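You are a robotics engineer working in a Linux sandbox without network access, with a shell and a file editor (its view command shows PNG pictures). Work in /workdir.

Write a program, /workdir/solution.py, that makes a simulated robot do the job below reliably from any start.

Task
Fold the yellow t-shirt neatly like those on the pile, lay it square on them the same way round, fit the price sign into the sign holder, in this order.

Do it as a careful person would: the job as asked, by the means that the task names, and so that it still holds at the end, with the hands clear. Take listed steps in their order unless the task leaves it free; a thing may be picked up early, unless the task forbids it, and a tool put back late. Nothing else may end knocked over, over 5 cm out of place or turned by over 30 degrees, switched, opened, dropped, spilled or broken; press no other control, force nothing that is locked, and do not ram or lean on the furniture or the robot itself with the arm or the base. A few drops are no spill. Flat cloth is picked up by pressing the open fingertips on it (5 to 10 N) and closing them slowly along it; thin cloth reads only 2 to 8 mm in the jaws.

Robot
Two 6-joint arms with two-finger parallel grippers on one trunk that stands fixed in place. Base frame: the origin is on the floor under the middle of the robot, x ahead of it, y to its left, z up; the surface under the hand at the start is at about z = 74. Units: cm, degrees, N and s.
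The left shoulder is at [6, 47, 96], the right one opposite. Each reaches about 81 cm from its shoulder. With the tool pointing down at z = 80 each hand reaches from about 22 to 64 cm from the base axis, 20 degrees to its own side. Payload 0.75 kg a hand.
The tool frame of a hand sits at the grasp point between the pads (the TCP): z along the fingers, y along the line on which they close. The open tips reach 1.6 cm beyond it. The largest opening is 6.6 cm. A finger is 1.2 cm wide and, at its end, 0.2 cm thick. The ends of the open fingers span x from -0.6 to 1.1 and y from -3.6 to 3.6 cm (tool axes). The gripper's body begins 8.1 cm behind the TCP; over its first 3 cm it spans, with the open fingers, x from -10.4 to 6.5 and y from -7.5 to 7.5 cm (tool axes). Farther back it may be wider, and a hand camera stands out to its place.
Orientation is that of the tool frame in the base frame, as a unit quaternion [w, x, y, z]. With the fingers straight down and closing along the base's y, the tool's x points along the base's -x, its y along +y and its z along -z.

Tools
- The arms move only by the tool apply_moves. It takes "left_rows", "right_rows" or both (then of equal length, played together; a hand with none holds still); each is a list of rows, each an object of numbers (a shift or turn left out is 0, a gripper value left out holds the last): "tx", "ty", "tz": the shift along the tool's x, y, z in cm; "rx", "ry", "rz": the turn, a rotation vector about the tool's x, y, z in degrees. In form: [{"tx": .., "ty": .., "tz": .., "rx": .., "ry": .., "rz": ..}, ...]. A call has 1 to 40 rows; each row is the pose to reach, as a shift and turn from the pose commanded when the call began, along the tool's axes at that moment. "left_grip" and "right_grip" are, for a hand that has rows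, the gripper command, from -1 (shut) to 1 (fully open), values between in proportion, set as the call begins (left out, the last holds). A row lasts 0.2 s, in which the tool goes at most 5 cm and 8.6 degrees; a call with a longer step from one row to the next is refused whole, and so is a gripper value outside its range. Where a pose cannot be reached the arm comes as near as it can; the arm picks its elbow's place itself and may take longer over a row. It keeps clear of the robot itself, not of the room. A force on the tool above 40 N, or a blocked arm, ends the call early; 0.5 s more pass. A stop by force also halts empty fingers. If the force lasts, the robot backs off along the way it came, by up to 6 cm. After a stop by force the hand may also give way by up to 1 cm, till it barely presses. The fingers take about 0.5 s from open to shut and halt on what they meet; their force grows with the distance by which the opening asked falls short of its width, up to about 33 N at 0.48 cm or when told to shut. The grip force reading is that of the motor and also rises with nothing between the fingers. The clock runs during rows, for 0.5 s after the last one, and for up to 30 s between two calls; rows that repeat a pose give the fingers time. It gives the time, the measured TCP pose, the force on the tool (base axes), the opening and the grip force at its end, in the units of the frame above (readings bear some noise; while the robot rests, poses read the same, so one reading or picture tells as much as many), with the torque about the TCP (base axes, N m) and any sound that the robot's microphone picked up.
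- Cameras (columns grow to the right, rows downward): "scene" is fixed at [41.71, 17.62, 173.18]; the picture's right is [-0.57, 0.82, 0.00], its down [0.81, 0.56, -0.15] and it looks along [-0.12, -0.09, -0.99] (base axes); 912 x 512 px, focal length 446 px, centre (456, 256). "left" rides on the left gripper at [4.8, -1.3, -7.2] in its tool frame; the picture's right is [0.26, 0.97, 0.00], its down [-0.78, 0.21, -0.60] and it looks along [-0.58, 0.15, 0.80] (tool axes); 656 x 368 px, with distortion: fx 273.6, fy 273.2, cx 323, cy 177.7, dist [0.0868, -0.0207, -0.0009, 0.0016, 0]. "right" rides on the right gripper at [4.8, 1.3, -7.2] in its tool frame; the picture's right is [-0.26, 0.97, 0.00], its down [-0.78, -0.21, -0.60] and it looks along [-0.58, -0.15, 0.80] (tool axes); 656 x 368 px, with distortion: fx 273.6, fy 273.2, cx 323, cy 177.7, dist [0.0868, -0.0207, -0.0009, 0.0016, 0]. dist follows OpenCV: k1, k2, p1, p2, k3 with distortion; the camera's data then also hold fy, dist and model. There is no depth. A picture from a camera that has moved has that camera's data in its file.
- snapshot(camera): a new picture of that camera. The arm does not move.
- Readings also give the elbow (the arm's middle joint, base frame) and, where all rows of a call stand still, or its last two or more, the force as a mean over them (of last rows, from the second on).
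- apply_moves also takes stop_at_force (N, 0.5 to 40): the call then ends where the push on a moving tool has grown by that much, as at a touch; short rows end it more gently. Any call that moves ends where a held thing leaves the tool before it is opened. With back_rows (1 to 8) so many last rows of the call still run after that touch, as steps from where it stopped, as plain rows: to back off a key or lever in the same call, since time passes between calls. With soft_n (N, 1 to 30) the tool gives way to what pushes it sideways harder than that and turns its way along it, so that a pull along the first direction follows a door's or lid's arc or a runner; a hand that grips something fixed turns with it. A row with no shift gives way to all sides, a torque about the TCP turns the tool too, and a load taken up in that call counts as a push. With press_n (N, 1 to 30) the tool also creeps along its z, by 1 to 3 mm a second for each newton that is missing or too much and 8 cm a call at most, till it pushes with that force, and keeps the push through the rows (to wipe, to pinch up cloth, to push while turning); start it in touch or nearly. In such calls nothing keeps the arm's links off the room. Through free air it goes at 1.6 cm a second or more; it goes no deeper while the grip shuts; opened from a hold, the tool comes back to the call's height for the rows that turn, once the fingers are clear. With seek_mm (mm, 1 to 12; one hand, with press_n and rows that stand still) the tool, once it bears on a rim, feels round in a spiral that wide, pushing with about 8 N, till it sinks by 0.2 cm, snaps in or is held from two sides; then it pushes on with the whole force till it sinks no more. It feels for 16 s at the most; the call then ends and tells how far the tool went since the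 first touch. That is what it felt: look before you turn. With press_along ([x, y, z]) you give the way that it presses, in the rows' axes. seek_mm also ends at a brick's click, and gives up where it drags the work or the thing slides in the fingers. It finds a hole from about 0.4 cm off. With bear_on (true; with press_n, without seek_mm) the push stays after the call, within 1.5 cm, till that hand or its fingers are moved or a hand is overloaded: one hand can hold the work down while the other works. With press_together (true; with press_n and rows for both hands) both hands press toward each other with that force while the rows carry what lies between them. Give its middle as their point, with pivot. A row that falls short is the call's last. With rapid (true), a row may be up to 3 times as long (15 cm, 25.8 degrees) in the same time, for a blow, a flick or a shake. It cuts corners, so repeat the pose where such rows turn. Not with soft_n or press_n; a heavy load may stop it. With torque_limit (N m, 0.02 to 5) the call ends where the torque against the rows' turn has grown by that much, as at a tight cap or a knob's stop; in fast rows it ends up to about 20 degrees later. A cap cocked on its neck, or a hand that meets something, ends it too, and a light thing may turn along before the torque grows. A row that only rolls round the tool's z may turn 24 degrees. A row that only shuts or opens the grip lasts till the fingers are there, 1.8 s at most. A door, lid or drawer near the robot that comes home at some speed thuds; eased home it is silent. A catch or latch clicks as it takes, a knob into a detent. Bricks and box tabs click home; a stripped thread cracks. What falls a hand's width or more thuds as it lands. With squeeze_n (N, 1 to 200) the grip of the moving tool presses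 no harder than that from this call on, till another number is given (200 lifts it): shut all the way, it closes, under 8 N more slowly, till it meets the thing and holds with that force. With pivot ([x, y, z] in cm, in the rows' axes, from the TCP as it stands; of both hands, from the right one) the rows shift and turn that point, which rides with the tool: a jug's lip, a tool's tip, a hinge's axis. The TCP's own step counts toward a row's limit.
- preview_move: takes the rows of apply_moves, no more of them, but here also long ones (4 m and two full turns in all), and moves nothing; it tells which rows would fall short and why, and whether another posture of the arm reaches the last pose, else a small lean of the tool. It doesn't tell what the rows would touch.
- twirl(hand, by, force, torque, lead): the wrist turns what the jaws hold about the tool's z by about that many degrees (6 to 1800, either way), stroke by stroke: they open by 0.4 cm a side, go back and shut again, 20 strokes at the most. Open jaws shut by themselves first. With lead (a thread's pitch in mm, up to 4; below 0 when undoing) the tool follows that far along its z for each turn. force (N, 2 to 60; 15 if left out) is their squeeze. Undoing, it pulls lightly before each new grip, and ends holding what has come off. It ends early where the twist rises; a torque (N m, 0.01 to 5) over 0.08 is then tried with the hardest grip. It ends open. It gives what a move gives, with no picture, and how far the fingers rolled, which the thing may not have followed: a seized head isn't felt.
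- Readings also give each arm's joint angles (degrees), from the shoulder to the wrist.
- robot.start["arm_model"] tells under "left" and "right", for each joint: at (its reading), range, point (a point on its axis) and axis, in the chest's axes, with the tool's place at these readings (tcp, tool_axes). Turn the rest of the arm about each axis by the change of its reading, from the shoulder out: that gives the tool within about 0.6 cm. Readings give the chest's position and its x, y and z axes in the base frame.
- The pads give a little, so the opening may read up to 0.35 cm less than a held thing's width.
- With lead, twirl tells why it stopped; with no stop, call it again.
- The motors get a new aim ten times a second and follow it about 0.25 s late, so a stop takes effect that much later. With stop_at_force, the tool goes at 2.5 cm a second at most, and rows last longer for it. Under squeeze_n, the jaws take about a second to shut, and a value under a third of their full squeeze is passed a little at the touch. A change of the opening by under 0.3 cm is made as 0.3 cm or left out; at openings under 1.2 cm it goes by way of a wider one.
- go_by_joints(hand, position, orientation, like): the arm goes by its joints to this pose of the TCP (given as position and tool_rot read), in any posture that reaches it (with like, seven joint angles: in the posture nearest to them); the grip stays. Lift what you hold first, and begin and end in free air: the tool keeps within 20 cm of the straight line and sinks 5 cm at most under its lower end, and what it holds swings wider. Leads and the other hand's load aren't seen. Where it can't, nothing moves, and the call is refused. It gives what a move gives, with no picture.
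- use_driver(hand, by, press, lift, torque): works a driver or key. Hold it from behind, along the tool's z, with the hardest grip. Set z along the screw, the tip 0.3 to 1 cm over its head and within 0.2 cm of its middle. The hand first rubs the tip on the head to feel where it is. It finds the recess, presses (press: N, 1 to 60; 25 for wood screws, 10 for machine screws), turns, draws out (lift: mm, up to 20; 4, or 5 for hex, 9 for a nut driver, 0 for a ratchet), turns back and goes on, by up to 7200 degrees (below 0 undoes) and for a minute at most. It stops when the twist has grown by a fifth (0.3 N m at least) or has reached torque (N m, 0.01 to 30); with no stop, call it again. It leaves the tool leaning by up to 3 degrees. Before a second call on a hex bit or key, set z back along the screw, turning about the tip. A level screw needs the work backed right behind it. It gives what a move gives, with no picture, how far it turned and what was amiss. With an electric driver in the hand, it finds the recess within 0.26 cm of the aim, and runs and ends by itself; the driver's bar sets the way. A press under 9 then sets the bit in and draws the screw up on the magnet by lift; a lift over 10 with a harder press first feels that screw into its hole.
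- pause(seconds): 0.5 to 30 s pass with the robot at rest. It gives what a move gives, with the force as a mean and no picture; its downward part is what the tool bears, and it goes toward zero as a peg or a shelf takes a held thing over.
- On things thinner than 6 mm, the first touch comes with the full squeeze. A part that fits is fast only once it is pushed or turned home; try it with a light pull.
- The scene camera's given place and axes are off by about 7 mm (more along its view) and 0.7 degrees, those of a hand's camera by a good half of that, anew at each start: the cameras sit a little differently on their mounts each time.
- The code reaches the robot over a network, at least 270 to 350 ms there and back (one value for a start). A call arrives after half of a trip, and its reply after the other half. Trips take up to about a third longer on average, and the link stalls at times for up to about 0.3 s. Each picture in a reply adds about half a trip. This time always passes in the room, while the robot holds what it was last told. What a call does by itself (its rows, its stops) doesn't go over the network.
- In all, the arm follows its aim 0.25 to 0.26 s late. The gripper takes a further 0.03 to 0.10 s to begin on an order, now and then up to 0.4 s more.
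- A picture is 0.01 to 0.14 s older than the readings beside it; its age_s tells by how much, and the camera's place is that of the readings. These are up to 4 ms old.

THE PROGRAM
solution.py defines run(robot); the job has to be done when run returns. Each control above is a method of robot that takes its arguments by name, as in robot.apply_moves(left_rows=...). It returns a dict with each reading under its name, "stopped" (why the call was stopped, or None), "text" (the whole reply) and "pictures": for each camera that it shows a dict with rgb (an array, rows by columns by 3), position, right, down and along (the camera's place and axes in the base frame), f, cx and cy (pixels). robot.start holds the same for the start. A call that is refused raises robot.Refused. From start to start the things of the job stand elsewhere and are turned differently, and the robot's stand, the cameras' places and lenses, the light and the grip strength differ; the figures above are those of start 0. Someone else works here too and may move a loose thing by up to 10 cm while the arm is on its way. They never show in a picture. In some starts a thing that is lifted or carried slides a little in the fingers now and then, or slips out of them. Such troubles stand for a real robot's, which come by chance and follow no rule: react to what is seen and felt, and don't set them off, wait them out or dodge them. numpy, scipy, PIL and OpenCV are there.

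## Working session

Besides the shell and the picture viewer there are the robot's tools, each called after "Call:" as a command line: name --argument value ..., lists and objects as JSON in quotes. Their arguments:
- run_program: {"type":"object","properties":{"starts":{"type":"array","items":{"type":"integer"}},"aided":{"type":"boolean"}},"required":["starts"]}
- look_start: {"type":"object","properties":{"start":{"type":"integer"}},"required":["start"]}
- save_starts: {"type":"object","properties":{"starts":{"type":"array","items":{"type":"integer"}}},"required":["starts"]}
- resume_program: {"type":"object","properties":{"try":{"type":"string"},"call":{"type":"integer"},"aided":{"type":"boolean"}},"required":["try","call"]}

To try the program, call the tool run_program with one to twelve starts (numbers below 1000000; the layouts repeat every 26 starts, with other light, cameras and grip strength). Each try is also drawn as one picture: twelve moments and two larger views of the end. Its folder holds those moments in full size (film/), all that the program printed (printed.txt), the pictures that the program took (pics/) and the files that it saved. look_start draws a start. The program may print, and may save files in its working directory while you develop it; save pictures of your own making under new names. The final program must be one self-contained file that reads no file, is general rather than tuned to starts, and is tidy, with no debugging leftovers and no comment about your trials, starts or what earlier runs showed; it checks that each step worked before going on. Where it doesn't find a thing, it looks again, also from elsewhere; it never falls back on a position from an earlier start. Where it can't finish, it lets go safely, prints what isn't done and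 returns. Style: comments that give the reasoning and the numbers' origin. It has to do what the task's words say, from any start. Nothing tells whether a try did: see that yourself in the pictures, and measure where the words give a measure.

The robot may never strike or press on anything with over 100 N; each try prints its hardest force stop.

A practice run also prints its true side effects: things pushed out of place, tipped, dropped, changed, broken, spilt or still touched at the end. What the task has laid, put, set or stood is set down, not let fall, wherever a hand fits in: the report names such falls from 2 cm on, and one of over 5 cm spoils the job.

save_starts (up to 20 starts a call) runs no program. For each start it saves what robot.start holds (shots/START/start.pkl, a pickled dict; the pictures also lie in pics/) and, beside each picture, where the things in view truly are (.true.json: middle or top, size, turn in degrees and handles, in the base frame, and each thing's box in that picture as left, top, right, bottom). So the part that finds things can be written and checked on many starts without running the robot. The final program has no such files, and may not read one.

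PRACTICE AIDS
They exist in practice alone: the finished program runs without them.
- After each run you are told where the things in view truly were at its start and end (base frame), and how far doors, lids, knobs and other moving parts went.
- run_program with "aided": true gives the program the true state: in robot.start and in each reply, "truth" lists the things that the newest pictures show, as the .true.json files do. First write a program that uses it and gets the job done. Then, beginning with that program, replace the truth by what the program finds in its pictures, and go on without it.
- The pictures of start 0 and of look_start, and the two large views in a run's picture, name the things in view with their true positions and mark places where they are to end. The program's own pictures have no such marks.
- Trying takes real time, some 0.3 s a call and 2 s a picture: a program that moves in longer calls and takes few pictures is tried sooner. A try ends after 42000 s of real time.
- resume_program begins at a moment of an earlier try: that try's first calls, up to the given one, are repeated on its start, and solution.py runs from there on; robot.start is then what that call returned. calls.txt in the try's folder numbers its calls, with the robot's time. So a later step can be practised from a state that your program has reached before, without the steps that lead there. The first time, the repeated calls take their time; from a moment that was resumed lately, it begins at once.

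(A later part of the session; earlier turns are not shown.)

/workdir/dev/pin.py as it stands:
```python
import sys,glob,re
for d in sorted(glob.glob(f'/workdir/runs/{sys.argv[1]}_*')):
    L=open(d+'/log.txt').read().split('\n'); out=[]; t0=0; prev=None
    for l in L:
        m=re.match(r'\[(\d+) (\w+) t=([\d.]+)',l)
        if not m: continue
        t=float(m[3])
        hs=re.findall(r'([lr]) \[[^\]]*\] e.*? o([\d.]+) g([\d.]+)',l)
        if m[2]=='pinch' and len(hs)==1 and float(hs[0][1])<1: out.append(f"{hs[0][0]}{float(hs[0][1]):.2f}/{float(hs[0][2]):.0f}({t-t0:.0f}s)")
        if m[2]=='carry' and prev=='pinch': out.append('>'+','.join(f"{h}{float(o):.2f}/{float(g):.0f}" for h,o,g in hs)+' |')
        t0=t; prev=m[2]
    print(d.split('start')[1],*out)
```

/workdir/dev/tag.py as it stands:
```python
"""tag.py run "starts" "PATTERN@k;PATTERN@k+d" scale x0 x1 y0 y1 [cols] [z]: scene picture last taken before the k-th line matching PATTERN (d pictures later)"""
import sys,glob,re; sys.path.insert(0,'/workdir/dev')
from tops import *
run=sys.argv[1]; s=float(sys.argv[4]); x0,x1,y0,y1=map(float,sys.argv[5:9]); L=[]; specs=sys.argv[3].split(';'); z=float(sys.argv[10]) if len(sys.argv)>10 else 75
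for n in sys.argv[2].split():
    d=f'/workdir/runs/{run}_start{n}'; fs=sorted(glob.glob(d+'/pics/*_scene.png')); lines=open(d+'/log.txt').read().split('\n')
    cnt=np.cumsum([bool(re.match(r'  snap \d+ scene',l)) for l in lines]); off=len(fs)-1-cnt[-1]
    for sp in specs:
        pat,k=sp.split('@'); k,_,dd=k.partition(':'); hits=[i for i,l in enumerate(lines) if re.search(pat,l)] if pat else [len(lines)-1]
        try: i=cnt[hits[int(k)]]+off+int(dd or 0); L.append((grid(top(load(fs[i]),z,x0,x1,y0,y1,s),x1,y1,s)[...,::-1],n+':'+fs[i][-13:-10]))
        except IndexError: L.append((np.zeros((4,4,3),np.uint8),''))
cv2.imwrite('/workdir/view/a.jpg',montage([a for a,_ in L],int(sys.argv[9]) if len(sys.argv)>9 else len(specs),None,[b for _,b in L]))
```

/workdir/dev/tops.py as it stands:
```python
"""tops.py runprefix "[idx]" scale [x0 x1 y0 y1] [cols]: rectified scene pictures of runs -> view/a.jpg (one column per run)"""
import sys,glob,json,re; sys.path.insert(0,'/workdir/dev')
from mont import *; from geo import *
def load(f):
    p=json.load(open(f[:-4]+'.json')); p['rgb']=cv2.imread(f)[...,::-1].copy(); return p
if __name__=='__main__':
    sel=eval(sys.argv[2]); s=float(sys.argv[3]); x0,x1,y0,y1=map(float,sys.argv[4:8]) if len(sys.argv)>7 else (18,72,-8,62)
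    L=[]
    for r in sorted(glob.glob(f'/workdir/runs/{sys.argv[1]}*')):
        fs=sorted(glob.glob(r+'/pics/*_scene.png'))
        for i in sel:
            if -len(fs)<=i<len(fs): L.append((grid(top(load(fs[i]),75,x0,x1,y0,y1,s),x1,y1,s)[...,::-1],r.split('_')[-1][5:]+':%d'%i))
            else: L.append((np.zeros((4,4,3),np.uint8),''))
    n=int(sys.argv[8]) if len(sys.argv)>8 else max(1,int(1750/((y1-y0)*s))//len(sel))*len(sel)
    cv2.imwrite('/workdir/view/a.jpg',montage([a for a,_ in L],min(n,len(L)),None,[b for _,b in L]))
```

```bash
cd /workdir && for s in 1 2 19 16 9 12 14 24 3 6 7 11; do echo "== $s $(grep -E '^PRESS' runs/031_start$s/log.txt) $(grep -E '^GRIP' runs/031_start$s/log.txt | sed 's/GRIP //; s/[][(),]//g; s/ight//;s/eft//' | tr '\n' ';')"; grep -E "^(DOUBLED \(|TROUBLE|   REL|PILE MOVED)" runs/031_start$s/log.txt | cut -c1-170; done; python3 dev/pin.py 031 | sed -E 's/^([0-9]+).*\|([^|]*\|)$/\1 \2/'; python3 dev/dh.py 031 | sed -E 's/^([0-9]+).*\|\|/\1/'; python3 dev/tag.py 031 "1 16 12 14 24 3 6 7 11 2 19 9" "^DOUBLED \(@0;^STATE laid@0" 6.2 38 78 -26 24 6 79
```

```text
== 1 PRESS 6 l 0.38 6.5 0.38 6.4;r 0.38 5.8 0.38 5.9;l 0.36 12.1 0.36 12.4;r 0.38 12.1 0.38 11.8;l 0.38 4.5 0.38 4.4;
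DOUBLED (44.1 -1.0 h10.0) (42.8 -3.1 h10.0) [-1.7  -1.81] -4.86 1.0 0.70417464
   REL [13.9, 2.7, 10.8, -5.4, -2.9, -1.1, 2.7, -0.9, 10.8, 0.1, -9.3, -10.8, 12.7, -7.5, 11.9, 9.8, -9.5, 4.1]
== 2 PRESS 12 l 0.4 7.0 0.4 6.7;r 0.4 12.2 0.4 12.1;r 0.37 7.4 0.37 8.3;
DOUBLED (45.3 -3.0 h-2.5) (42.0 -3.1 h-2.5) [-3.29 -0.3 ] 7.25 1.0 0.5526866
TROUBLE the fingers get no hold of the cloth
== 19 PRESS 6 l 0.41 4.9 0.41 4.4;r 0.43 4.6 0.43 4.6;
DOUBLED (42.6 -3.2 h5.7) (40.2 -1.6 h5.7) [-2.22  1.77] -2.23 1.0 0.41762277
TROUBLE the fingers get no hold of the cloth
== 16 PRESS 6 l 0.47 3.0 0.47 3.3;r 0.4 2.4 0.3 25.1;l 0.35 6.4 0.35 6.5;r 0.4 7.3 0.4 8.0;l 0.4 3.9 0.4 3.1;
DOUBLED (44.7 0.5 h1.6) (43.7 2.0 h1.6) [-0.95  1.54] 4.42 1.0 0.5581651
   REL [12.3, 3.1, 10.8, -4.2, 6.0, 2.3, 7.7, 1.3, 13.1, -1.0, -6.9, -8.6, 11.9, -8.9, 11.0, 11.0, -5.5, 6.5]
== 9 PRESS 12 l 0.4 6.4 0.4 6.7;r 0.3 6.7 0.33 7.2;l 0.38 4.0 0.38 4.6;r 0.45 5.3 0.45 5.2;r 0.4 10.9 0.4 10.9;
DOUBLED (45.4 -2.9 h5.2) (44.0 -1.9 h5.2) [-1.27  1.12] -0.71 1.0 0.6954187
TROUBLE the fingers get no hold of the cloth
== 12 PRESS 6 l 0.42 7.4 0.42 7.8;l 0.46 4.7 0.46 5.8;r 0.46 6.5 0.46 5.8;r 0.61 8.6 0.61 9.0;
DOUBLED (44.0 -1.4 h8.1) (43.3 0.4 h8.1) [-0.51  1.91] -1.35 1.0 0.5350523
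   REL [10.9, 7.4, 9.0, -9.5, 5.5, -0.6, 4.2, 0.6, 10.9, -0.7, -9.3, -9.9, 9.7, -10.7, 10.0, 10.7, -10.9, 4.1]
== 14 PRESS 12 l 0.28 6.9 0.28 6.3;l 0.44 5.0 0.44 4.6;r 0.5 8.0 0.5 8.1;l 0.46 5.5 0.46 5.2;r 0.4 7.3 0.4 7.3;l 0.26 6.5 0.26 6.1;
DOUBLED (47.7 -1.2 h-5.0) (46.5 0.2 h-5.0) [-1.33  1.33] 0.44 1.0 0.4347627
   REL [11.6, 7.4, 8.9, -8.0, 1.7, 0.2, 7.5, 0.7, 11.6, -0.3, 10.1, -10.5, 10.5, 11.1, -8.2, 4.5, -8.0, -9.5]
== 24 PRESS 6 l 0.42 5.4 0.42 5.2;l 0.42 6.0 0.42 5.3;
DOUBLED (43.5 0.7 h1.6) (42.0 2.4 h1.6) [-1.39  1.73] 2.37 1.0 0.5426343
   REL [11.2, 9.6, 9.4, -6.7, 1.7, 3.4, 7.4, 0.7, 11.3, 0.6, -9.3, -8.5, 9.5, -9.4, 10.4, 12.0, -10.0, 5.8]
== 3 PRESS 6 l 0.41 10.6 0.41 10.1;l 0.32 9.5 0.32 9.9;r 0.49 5.6 0.49 5.8;
DOUBLED (44.1 -2.5 h5.9) (42.9 -1.8 h5.9) [-1.05  0.87] 5.37 1.0 0.584008
   REL [10.2, 9.9, 10.0, -7.8, 4.4, 2.2, 7.2, 3.4, 11.4, 1.0, -8.8, -9.5, 10.9, -9.4, 9.7, 11.8, -10.8, 4.6]
== 6 PRESS 6 l 0.67 9.8 0.67 10.1;l 0.44 4.4 0.44 4.1;r 0.44 7.2 0.44 7.2;l 0.41 8.9 0.41 9.0;
DOUBLED (45.0 -0.2 h0.9) (43.7 1.3 h0.9) [-1.23  1.49] -10.9 1.0 0.46865484
   REL [12.4, 2.9, 8.5, -4.1, -4.6, 1.5, 10.0, 1.5, 11.2, -2.7, -7.1, -11.0, 11.4, -7.5, 11.5, 9.6, -8.3, 3.1]
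== 7 PRESS 6 l 0.5 5.9 0.52 5.7;r 0.4 2.2 0.4 3.0;l 0.52 2.7 0.52 3.3;r 0.49 5.0 0.49 4.8;r 0.67 10.5 0.67 10.6;l 0.38 4.0 0.38 4.1;
DOUBLED (46.9 -0.9 h-5.8) (43.9 -2.1 h-5.8) [-2.88 -1.56] -0.1 1.0 0.73647076
   REL [12.2, 6.6, 10.6, -8.1, 2.6, 0.5, 9.1, 1.8, 12.3, -0.1, 12.6, -8.3, 12.5, 11.8, -7.3, 8.4, -7.9, -9.3]
== 11 PRESS 12 l 0.41 6.8 0.41 6.9;r 0.34 6.0 0.34 5.6;l 0.48 8.2 0.48 7.5;
DOUBLED (47.7 -0.9 h-0.8) (45.7 0.2 h-0.8) [-2.   1.1] 4.36 1.0 0.566086
   REL [11.4, 10.6, 11.3, -7.6, -0.2, -3.8, 5.3, 1.1, 12.4, 0.6, -7.0, -13.0, 12.0, -9.1, 12.2, 12.3, -8.3, 6.0]
1 l0.38/6(2s) r0.38/6(2s) l0.36/12(1s) r0.38/12(1s) r0.31/16(2s) l0.00/24(2s) l0.00/25(2s) l0.38/4(1s)
11  r0.48/33(2s) l0.00/22(1s) l0.00/26(1s) l0.20/33(1s) >l0.20/33,r0.48/32 |
12  l0.46/5(2s) r0.46/6(2s) r0.61/9(2s) l0.19/33(2s) >l0.19/33,r0.46/33 |
14 l0.28/7(2s) l0.44/5(1s) r0.50/8(2s) l0.46/6(2s) r0.40/7(2s) r0.47/33(1s) l0.05/1(2s) l0.26/6(1s)
16 l0.47/3(2s) r0.40/2(2s) l0.35/6(1s) r0.40/7(2s) r0.42/25(2s) l0.40/4(1s)
19 l0.41/5(2s) r0.32/22(1s) >l0.38/4,r0.32/22 | l0.35/22(2s) r0.43/5(1s) r0.38/22(2s) l0.00/18(1s) l0.00/17(1s) l0.00/17(2s)
2 l0.40/7(1s) r0.40/12(2s) l0.22/32(2s) r0.37/7(2s) r0.40/32(2s) l0.00/22(2s) l0.00/25(1s) l0.00/26(2s)
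24  r0.37/33(2s) l0.00/25(1s) l0.20/33(2s) >l0.19/34,r0.37/34 |
3  l0.32/10(2s) r0.49/6(2s) r0.43/33(1s) l0.12/33(2s) >l0.12/33,r0.43/33 |
6 l0.67/10(1s) r0.22/24(2s) >l0.48/24,r0.22/24 | l0.44/4(2s) r0.44/7(2s) r0.33/24(1s) l0.41/9(2s)
7 l0.50/6(1s) r0.40/2(2s) l0.52/3(1s) r0.49/5(2s) r0.67/10(2s) l0.00/18(2s) l0.00/18(1s) l0.38/4(2s)
9 l0.40/6(2s) r0.30/7(2s) l0.38/4(2s) r0.45/5(1s) r0.40/11(2s) l0.00/24(2s) l0.00/26(2s) l0.00/26(2s)
1 18.9,15.0 21.0,-10.8 5.9,-16.7 9.7,17.1 18.5,-2.1
2 17.2,12.4 20.3,-13.3 11.4,-15.6 8.2,18.9 19.2,-1.4
3 18.7,15.2 19.5,-12.5 12.2,-19.7 10.7,18.3 20.3,1.1
6 18.3,13.2 19.3,-15.0 5.9,-15.2 14.8,19.4 18.8,-1.7
7 18.6,14.8 17.8,-10.0 8.5,-22.8 10.8,20.1 18.4,-2.0
9 17.1,9.6 21.0,-15.1 11.0,-15.8 9.1,18.5 21.1,0.6
11 20.4,14.7 18.5,-8.9 11.2,-15.5 8.7,19.3 19.1,1.4
12 19.0,15.7 17.7,-9.4 10.7,-15.4 8.8,19.2 19.8,2.2
14 18.2,15.7 18.3,-10.1 9.8,-18.9 11.1,20.3 19.5,1.2
16 18.5,16.7 21.0,-13.4 11.2,-16.2 10.4,21.5 21.0,1.3
19 19.5,14.8 19.7,-8.5 10.7,-14.7 9.3,20.4 19.4,1.9
24 18.9,15.0 19.4,-9.3 12.2,-16.5 12.4,17.2 19.8,1.2
```

View /workdir/view/a.jpg

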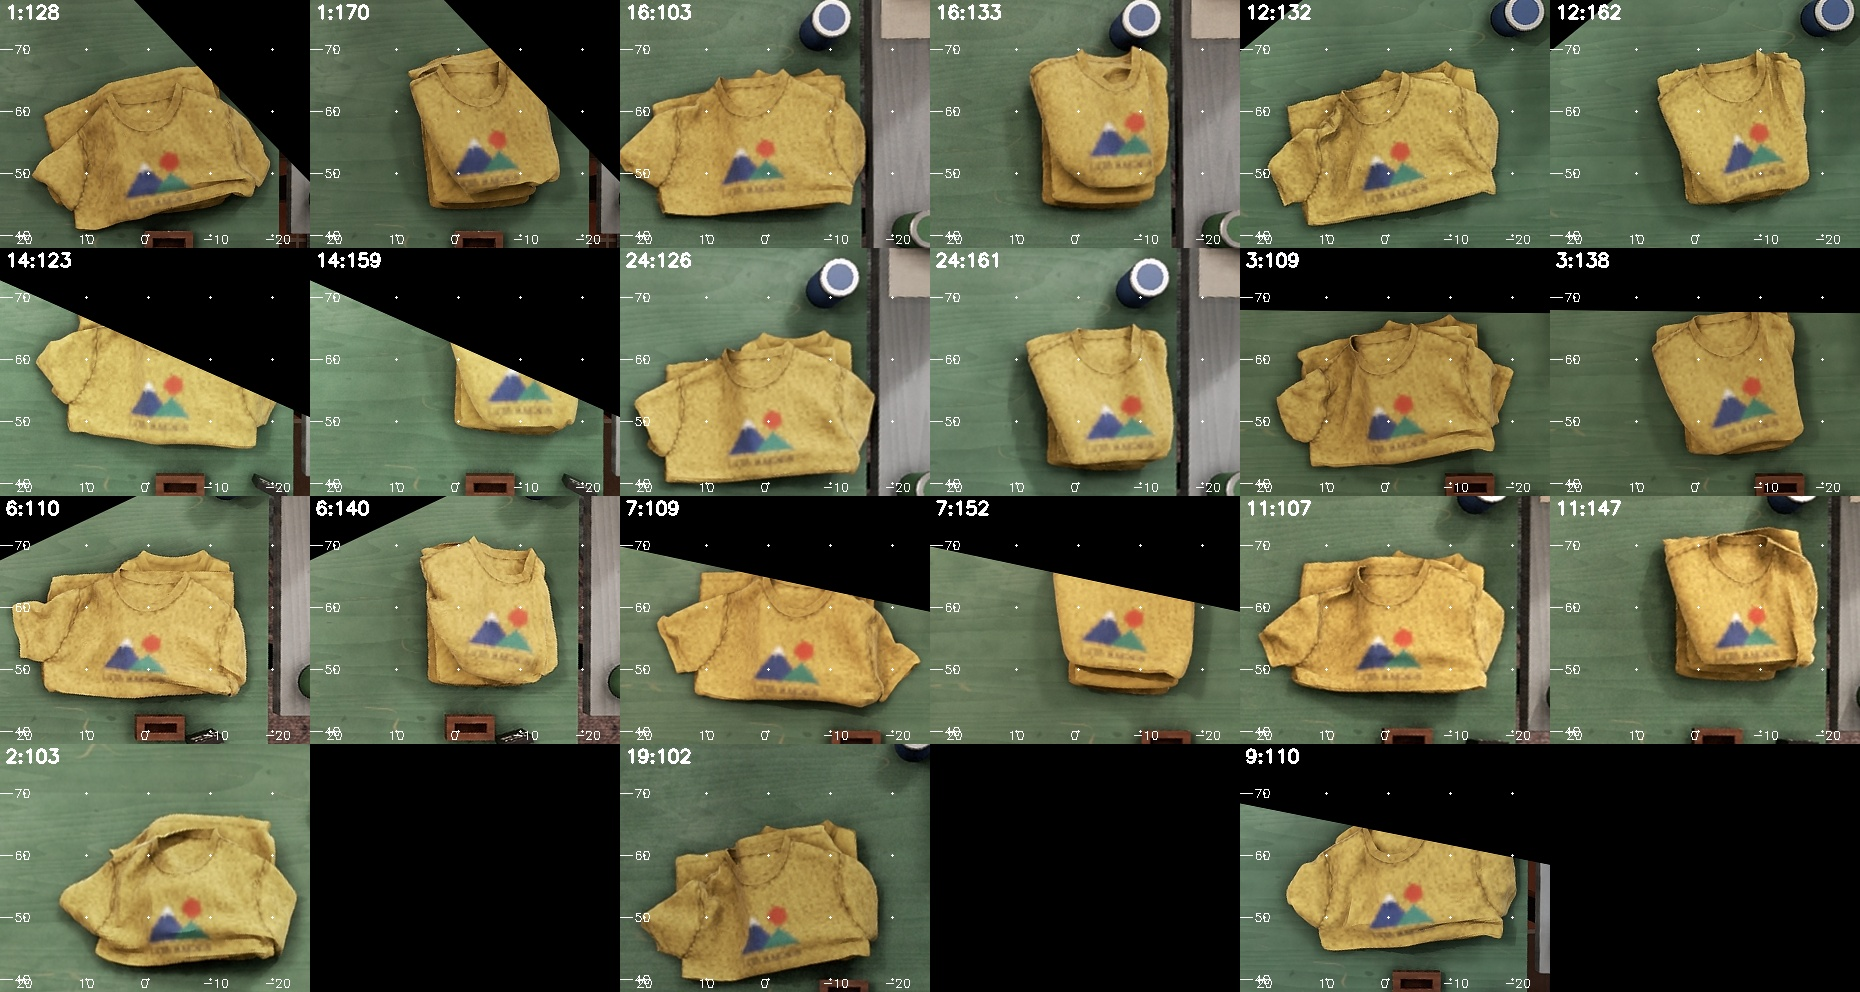

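```bash
cd /workdir; cat mk.sh; wc -l src/*; cat src/p1*.py src/p2*.py
```

```text
#!/bin/sh
cd /workdir; cat src/p1.py src/p2.py src/p3.py src/p4.py src/p5.py src/p6.py src/dev.py dev/$1.py > solution.py
   53 src/dev.py
  113 src/p1.py
  279 src/p2.py
  362 src/p3.py
  216 src/p4.py
  395 src/p5.py
  124 src/p6.py
 1542 total
"""Fold the yellow t-shirt, lay it on the pile, then fit the price sign into its holder.

Units are cm, degrees and N, in the base frame. A "heading" is an angle about the vertical,
0 being straight ahead.
"""
import copy
from typing import NamedTuple

import cv2
import numpy as np
from scipy import ndimage
from scipy.optimize import least_squares, minimize
from scipy.spatial.transform import Rotation as Rot

TABLE = 74.0
HANDS = ("left", "right")
SHOULDER = {"left": np.array([6.0, 47.0, 96.0]), "right": np.array([6.0, -47.0, 96.0])}
UP = np.array([0.0, 0.0, 1.0])
TIP = 1.6                       # the fingertips' reach beyond the TCP

# Sizes of the things, as measured on them.
PILE_LONG, PILE_WIDE, PILE_TOP = 22.9, 18.9, 78.2
STACK_TOP = 81.5                # with the folded shirt on it
SIGN_WIDE, SIGN_THICK, SIGN_HIGH = 5.0, 1.2, 5.0
HOLDER_LONG, HOLDER_WIDE, HOLDER_TOP = 8.1, 4.3, 76.0
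SLOT_LONG, SLOT_WIDE, SLOT_FLOOR = 5.3, 1.5, 74.6
MAY_STAY = (3.6, 22.0)          # a pile moved and turned by less is safely within 5 cm and 30 degrees

# The shirt is doubled across first, on the pile. Both long folds then come from one move: it hangs
# from its right crease and is laid on the pile again with a turn of direction at the left crease.
HALF = 22.3                     # from the hem to the pinches that leave the hem level with the shoulders
NECK = 22.1                     # from the cross fold to the neck then
SEAM = 13.8                     # from the middle to the pinches at the side seams
SLEEVE = 22.3                   # from the middle to the pinches at the sleeves' ends
CREASE = 9.3                    # from the middle to the long folds, half the pile's width
NEAR_PINCH, FAR_PINCH = 2.0, 19.6   # from the cross fold to the left and the right hand's pinch
TRAIL = 27.0                    # the doubled shirt is laid over this way, so that it trails flat
DOUBLED = (-11.7, CREASE - 4)   # its fold's middle on the pile: both pinches have the pile under them


class Trouble(Exception):
    """A step did not work; the message says what was seen or felt."""


# ---------------------------------------------------------------- geometry

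def vec(*values):
    return np.array(values, float)


def at(point, z):
    """The point moved to height z."""
    return vec(point[0], point[1], z)


def unit(v):
    return v / np.linalg.norm(v)


def way(heading):
    angle = np.radians(heading)
    return np.stack([np.cos(angle), np.sin(angle), 0 * angle], -1)


def heading_of(v):
    return np.degrees(np.arctan2(v[..., 1], v[..., 0]))


def wrap(angle):
    return (angle + 180) % 360 - 180


def nearest_turn(angle, target, period=180):
    """The angle, plus whole periods, that is nearest to the target."""
    return angle + period * round((target - angle) / period)


def ramp(x, zero, one):
    return np.clip((x - zero) / (one - zero), 0, 1)


def combinations(*ranges):
    return np.stack(np.meshgrid(*ranges, indexing="ij"), -1).reshape(-1, len(ranges)).astype(float)


class Place:
    """A point on the table with a heading: the frame in which a flat thing is described."""

    def __init__(self, origin, heading):
        self.origin, self.heading = at(origin, 0), float(heading)
        self.ahead, self.left = way(heading), way(heading + 90)

    def __call__(self, ahead, left=0.0, z=0.0):
        return self.origin + self.ahead * ahead + self.left * left + UP * z

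    def to_base(self, points):
        return self.origin + points @ np.array([self.ahead, self.left, UP])

    def to_own(self, points):
        return (points - self.origin) @ np.array([self.ahead, self.left, UP]).T

    def gap(self, other):
        """How far another place is from this one, and by how much it is turned."""
        return np.linalg.norm(other.origin - self.origin), abs(wrap(other.heading - self.heading))

    def near(self, other, cm, degrees):
        return bool(np.all(np.array(self.gap(other)) <= (cm, degrees)))

    def outside(self, points, long, wide):
        """How far points lie outside a rectangle about the origin; negative within it."""
        own = np.abs(self.to_own(points))
        return np.maximum(own[..., 0] - long / 2, own[..., 1] - wide / 2)


# ---------------------------------------------------------------- arms

UPPER_ARM, FOREARM, HAND = 30.59, 30.0, 20.0      # from the robot's arm model


def aim(heading, tilt=0.0):
    """The tool pointing down, then tipped toward the heading; its jaws close level, across it."""
    z = way(heading) * np.sin(np.radians(tilt)) - UP * np.cos(np.radians(tilt))
    y = way(heading + 90)
    return Rot.from_matrix(np.stack([np.cross(y, z), y, z], 1))


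def bearing(hand, point):
    return heading_of(point - SHOULDER[hand])


def distance(hand, points):
    return np.linalg.norm((points - SHOULDER[hand])[..., :2], axis=-1)


def reach(z, tilt=None):
    """How far from its shoulder a hand gets at height z, with that tilt or else with the best.

    The shoulder's stop leaves the elbow 30.23 out and at z = 100.65 at the lowest.
    """
    if tilt is None:
        return 30.23 + np.sqrt(np.maximum((FOREARM + HAND) ** 2 - (z - 100.65) ** 2, 0))
    t = np.radians(tilt)
    return 30.23 + HAND * np.sin(t) + np.sqrt(np.maximum(FOREARM ** 2 - (z + HAND * np.cos(t) - 100.65) ** 2, 0))


def forearm(hand, point, turn):
    """For a pose of the tool: the reach to spare (cm) and the direction of the forearm."""
    wrist = point - HAND * turn.apply(UP) - SHOULDER[hand]
    out, span = np.hypot(*wrist[:2]), np.linalg.norm(wrist)
    rise = np.arctan2(wrist[2], out)
    straight = UPPER_ARM + FOREARM
    spare = straight - span if rise > np.radians(8.75) else FOREARM - np.hypot(out - 30.23, wrist[2] - 4.65)
    span = min(span, straight - 0.01)
    rise += np.arccos((UPPER_ARM ** 2 + span ** 2 - FOREARM ** 2) / (2 * UPPER_ARM * span))
    return spare, unit(wrist - UPPER_ARM * (unit(at(wrist, 0)) * np.cos(rise) + UP * np.sin(rise)))


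def posture(hand, point, turn):
    """The reach to spare (cm) and the bend of the wrist (degrees, below 0 if bent upward)."""
    spare, direction = forearm(hand, point, turn)
    along = turn.apply(UP)
    bend = np.degrees(np.arccos(np.clip(direction @ along, -1, 1)))
    return spare, np.copysign(bend, np.cross(direction, along) @ way(bearing(hand, point) + 90))


def swung(pose, pivot, axis, angle):
    turn = Rot.from_rotvec(axis * angle, degrees=True)
    return pivot + turn.apply(pose[0] - pivot), turn * pose[1]


def rolled(hand, pose, angle):
    """The pose after a turn of the forearm about its length."""
    return swung(pose, pose[0] - HAND * pose[1].apply(UP), forearm(hand, *pose)[1], angle)


def true_pose(hand, read, errors):
    """Where a tool is that is read at a pose, given the errors (waist, forearm, x, y) of its arm."""
    point, turn = swung(rolled(hand, read, errors[1]), SHOULDER[hand], UP, errors[0])
    return point + at(errors[2:], 0), turn


def read_pose(hand, true, errors):
    return rolled(hand, swung((true[0] - at(errors[2:], 0), true[1]), SHOULDER[hand], UP, -errors[0]), -errors[1])


def leaned(hand, point, turn, spare=1.2, wish=0.0):
    """The pose, with the tool tipped away from the shoulder enough to reach the point, and on
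    to the lean wished for as long as the wrist stays bent: a straight one may roll the forearm over."""
    axis, options = way(bearing(hand, point) - 90), []
    for lean in np.arange(0, 125, 1.5):
        option = Rot.from_rotvec(axis * lean, degrees=True) * turn
        room, bend = posture(hand, point, option)
        if bend < 114:                            # the wrist's stop is at 126
            if room >= spare and (lean >= wish or bend < 16):
                return point, option
            options.append((room, lean, option))
    return point, max(options)[2]


def radial(hand, point, tilt=0.0, twist=0.0):
    """The easiest pose at a point: the tool in the arm's own plane, twisted about its length."""
    return leaned(hand, point, aim(bearing(hand, point) + twist), wish=tilt)


def carrying(hand, point, tilt=0.0, twist=0.0):
    """A pose for carrying cloth, aimed higher by the sag of the arm: 2 cm when it is stretched."""
    out = distance(hand, point)
    point = point + UP * 2 * ramp(out, 50, 78)
    point = point - way(bearing(hand, point)) * max(out - reach(point[2]) + 0.7, 0)
    return radial(hand, point, tilt, np.clip(twist, -110, 110))


def touching(point, heading, tilt):
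    """The pose in which both fingertips rest on a surface at that point."""
    turn = aim(heading, tilt)
    return point - TIP * turn.apply(UP) + UP * 0.5 * np.sin(np.radians(tilt)), turn


def level(hand, point, heading, least=0.0):
    """Heading and tilt for fingertips resting at a point, as near as can be to the heading wished
    for or its opposite. Beyond 50 degrees of tilt the hand's camera would touch the surface."""
    outward, options = bearing(hand, point), []
    for heading in np.linspace(nearest_turn(heading, outward), outward, 9):
        for tilt in np.arange(least, 48, 2.5):
            spare, bend = posture(hand, *touching(point, heading, tilt))
            if spare >= 1 and abs(bend) > 12:
                return heading, tilt
            options.append((spare, heading, tilt))
    return max(options)[1:]


def between(hand, a, b, share):
    """A pose on the way from a to b. Lean and twist are blended as seen from the arm's plane,
    for a nearly straight wrist that has to lean sideways makes the forearm roll over."""
    def parts(point, turn):
        own = Rot.from_euler("z", -bearing(hand, point), degrees=True) * turn * aim(0).inv()
        x, y, z = own.apply(UP)
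        lean = vec(-y, x, 0) * np.arccos(np.clip(z, -1, 1)) / max(np.hypot(x, y), 1e-9)
        return lean + UP * (Rot.from_rotvec(lean).inv() * own).as_rotvec()[2]

    point = a[0] + (b[0] - a[0]) * share
    mixed = parts(*a) * (1 - share) + parts(*b) * share
    return point, (Rot.from_euler("z", bearing(hand, point), degrees=True) * Rot.from_rotvec(at(mixed, 0))
                   * Rot.from_rotvec(UP * mixed[2]) * aim(0))


class Arms:
    """Moves the hands through poses (point, rotation) given in the base frame."""

    def __init__(self, robot):
        self.robot, self.reply = robot, robot.start
        self.errors = {hand: np.zeros(4) for hand in HANDS}
        self.aimed = {hand: self.pose(hand) for hand in HANDS}

    def reading(self, hand):
        w, x, y, z = self.reply[hand + "_tool_rot"]
        return np.array(self.reply[hand + "_position"], float), Rot.from_quat([x, y, z, w])

    def pose(self, hand):
        return true_pose(hand, self.reading(hand), self.errors[hand])

    def told(self, hand, pose):
        return read_pose(hand, pose, self.errors[hand])

    def set_errors(self, hand, errors):
        self.aimed[hand] = true_pose(hand, self.told(hand, self.aimed[hand]), errors)
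        self.errors[hand] = errors

    def lag(self, hand):
        """Where the hand is, less where it is told to be: the soft joints trail and sag."""
        return self.pose(hand)[0] - self.aimed[hand][0]

    def opening(self, hand):
        return self.reply[hand + "_opening"]

    def play(self, rows, jaws=None, **options):
        """One row for each pose, jaws being openings in cm. True if all rows ran to their end."""
        for first in range(0, len(next(iter(rows.values()))), 40):
            call = {hand + "_grip": float(np.clip(width / 3.3 - 1, -1, 1)) for hand, width in (jaws or {}).items()}
            for hand, poses in rows.items():
                origin, axes = self.told(hand, self.aimed[hand])
                steps = [[*axes.inv().apply(point - origin), *(axes.inv() * turn).as_rotvec(degrees=True)]
                         for point, turn in (self.told(hand, pose) for pose in poses[first:first + 40])]
                call[hand + "_rows"] = [dict(zip(("tx", "ty", "tz", "rx", "ry", "rz"), np.round(step, 3).tolist()))
                                        for step in steps]
            self.reply = self.robot.apply_moves(**call, **options)
            cut = bool(self.reply["stopped"]) or "out of reach" in self.reply["text"]
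            for hand, poses in rows.items():
                self.aimed[hand] = poses[first:first + 40][-1]
            self.note(rows)  #DEV
            for hand in rows:
                if cut or "press_n" in options:
                    self.aimed[hand] = self.pose(hand)
            if cut:
                return False
        return True

    def cut_up(self, routes, step, keep_in_reach):
        rows = {hand: [] for hand in routes}
        last = dict(self.aimed)
        for goals in zip(*routes.values()):
            goals = dict(zip(routes, goals))
            # A row may turn by 8.6 degrees at most.
            count = max(max(np.linalg.norm(point - last[hand][0]) / step,
                            np.degrees((last[hand][1].inv() * turn).magnitude()) / 7.5)
                        for hand, (point, turn) in goals.items())
            count = max(1, int(np.ceil(count - 1e-6)))
            for hand, goal in goals.items():
                for i in range(1, count):
                    pose = between(hand, last[hand], goal, i / count)
                    short = keep_in_reach and posture(hand, *pose)[0] < 0.8
                    rows[hand].append(leaned(hand, *pose, spare=0.8) if short else pose)
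                rows[hand].append(goal)
            last.update(goals)
        return rows

    def move(self, routes, jaws=None, step=4.5, hold=0, **options):
        """Take each hand along its list of poses, in rows of that step, then hold for some rows.

        A call ends at a row that falls short, so the rest is sent again; not so after a collision.
        """
        routes = self.cut_up(routes, step, True)
        for _ in range(4):
            rows = self.cut_up(routes, step, False)
            if self.play({hand: poses + poses[-1:] * hold for hand, poses in rows.items()}, jaws, **options):
                return True
            misses = sum(np.linalg.norm([point - self.pose(hand)[0] for point, _ in poses], axis=1)
                         for hand, poses in routes.items())
            rest = misses.argmin() + 2
            if self.reply["stopped"] or rest >= len(misses):
                break
            routes = {hand: poses[rest:] for hand, poses in routes.items()}
        return False

    def go(self, hand, *poses, jaws=None, **options):
        return self.move({hand: poses}, None if jaws is None else {hand: jaws}, **options)

    def settle(self, hand, pose, tries=3, **options):
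        """Go to a pose, then aim past it by as much as the hand trails."""
        self.go(hand, pose, **options)
        for _ in range(tries):
            miss = pose[0] - self.pose(hand)[0]
            if np.linalg.norm(miss) < 0.15:
                break
            self.go(hand, (self.aimed[hand][0] + 0.8 * miss, pose[1]), hold=1)

    def trim(self, points):
        """Aim past these points by as much as the hands miss them."""
        self.move({hand: [leaned(hand, self.aimed[hand][0] + 0.9 * (point - self.pose(hand)[0]), self.aimed[hand][1], 0.3)]
                   for hand, point in points.items()}, step=1.5)

    def touch_down(self, poses, jaws):
        """Bring the open fingertips from above to where they just touch, at these poses."""
        self.move({hand: [leaned(hand, point + UP * height, turn, 0.6) for height in (7, 2.4)]
                   for hand, (point, turn) in poses.items()}, jaws)
        self.move({hand: [(point - at(self.lag(hand), -0.3), turn)] for hand, (point, turn) in poses.items()}, step=0.8)

    def lift(self, hands, height, **options):
        return self.move({hand: [leaned(hand, self.aimed[hand][0] + UP * height, self.aimed[hand][1])] for hand in hands}, **options)

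    def set_jaws(self, jaws, **options):
        return self.play({hand: [self.aimed[hand]] for hand in jaws}, jaws, **options)

    def pressing(self, hand, force):
        """The options for a call that presses straight down."""
        return {"press_n": force, "press_along": self.aimed[hand][1].inv().apply(-UP).tolist()}

    def jump(self, hand, pose):
        """Go by the joints, elbow up and forearm unrolled; this also frees a locked, straight arm."""
        point, turn = self.told(hand, pose)
        x, y, z, w = turn.as_quat().tolist()
        waist = bearing(hand, pose[0]) * (1 if hand == "right" else -1)
        try:
            self.reply = self.robot.go_by_joints(hand=hand, position=point.tolist(), orientation=[w, x, y, z],
                                                 like=[float(waist), 0, 0, 90, 0, float(posture(hand, *pose)[1]), 0])
        except self.robot.Refused:
            self.go(hand, pose)
            return
        self.aimed[hand] = self.pose(hand) if self.reply["stopped"] else pose
        self.note([hand])  #DEV

    def park(self, hands=HANDS):
        """Lift the hands and swing them out to the sides, out of the scene camera's view."""
        lifts = {hand: [leaned(hand, at(self.aimed[hand][0], max(self.aimed[hand][0][2], 96)), self.aimed[hand][1])]
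                 for hand in hands if self.pose(hand)[0][2] < 95}
        if lifts:
            self.move(lifts)
        for hand in hands:
            pose = radial(hand, SHOULDER[hand] + way(30 if hand == "left" else -30) * 30 + UP * 14)
            if np.linalg.norm(self.pose(hand)[0] - pose[0]) > 5:
                self.jump(hand, pose)
```

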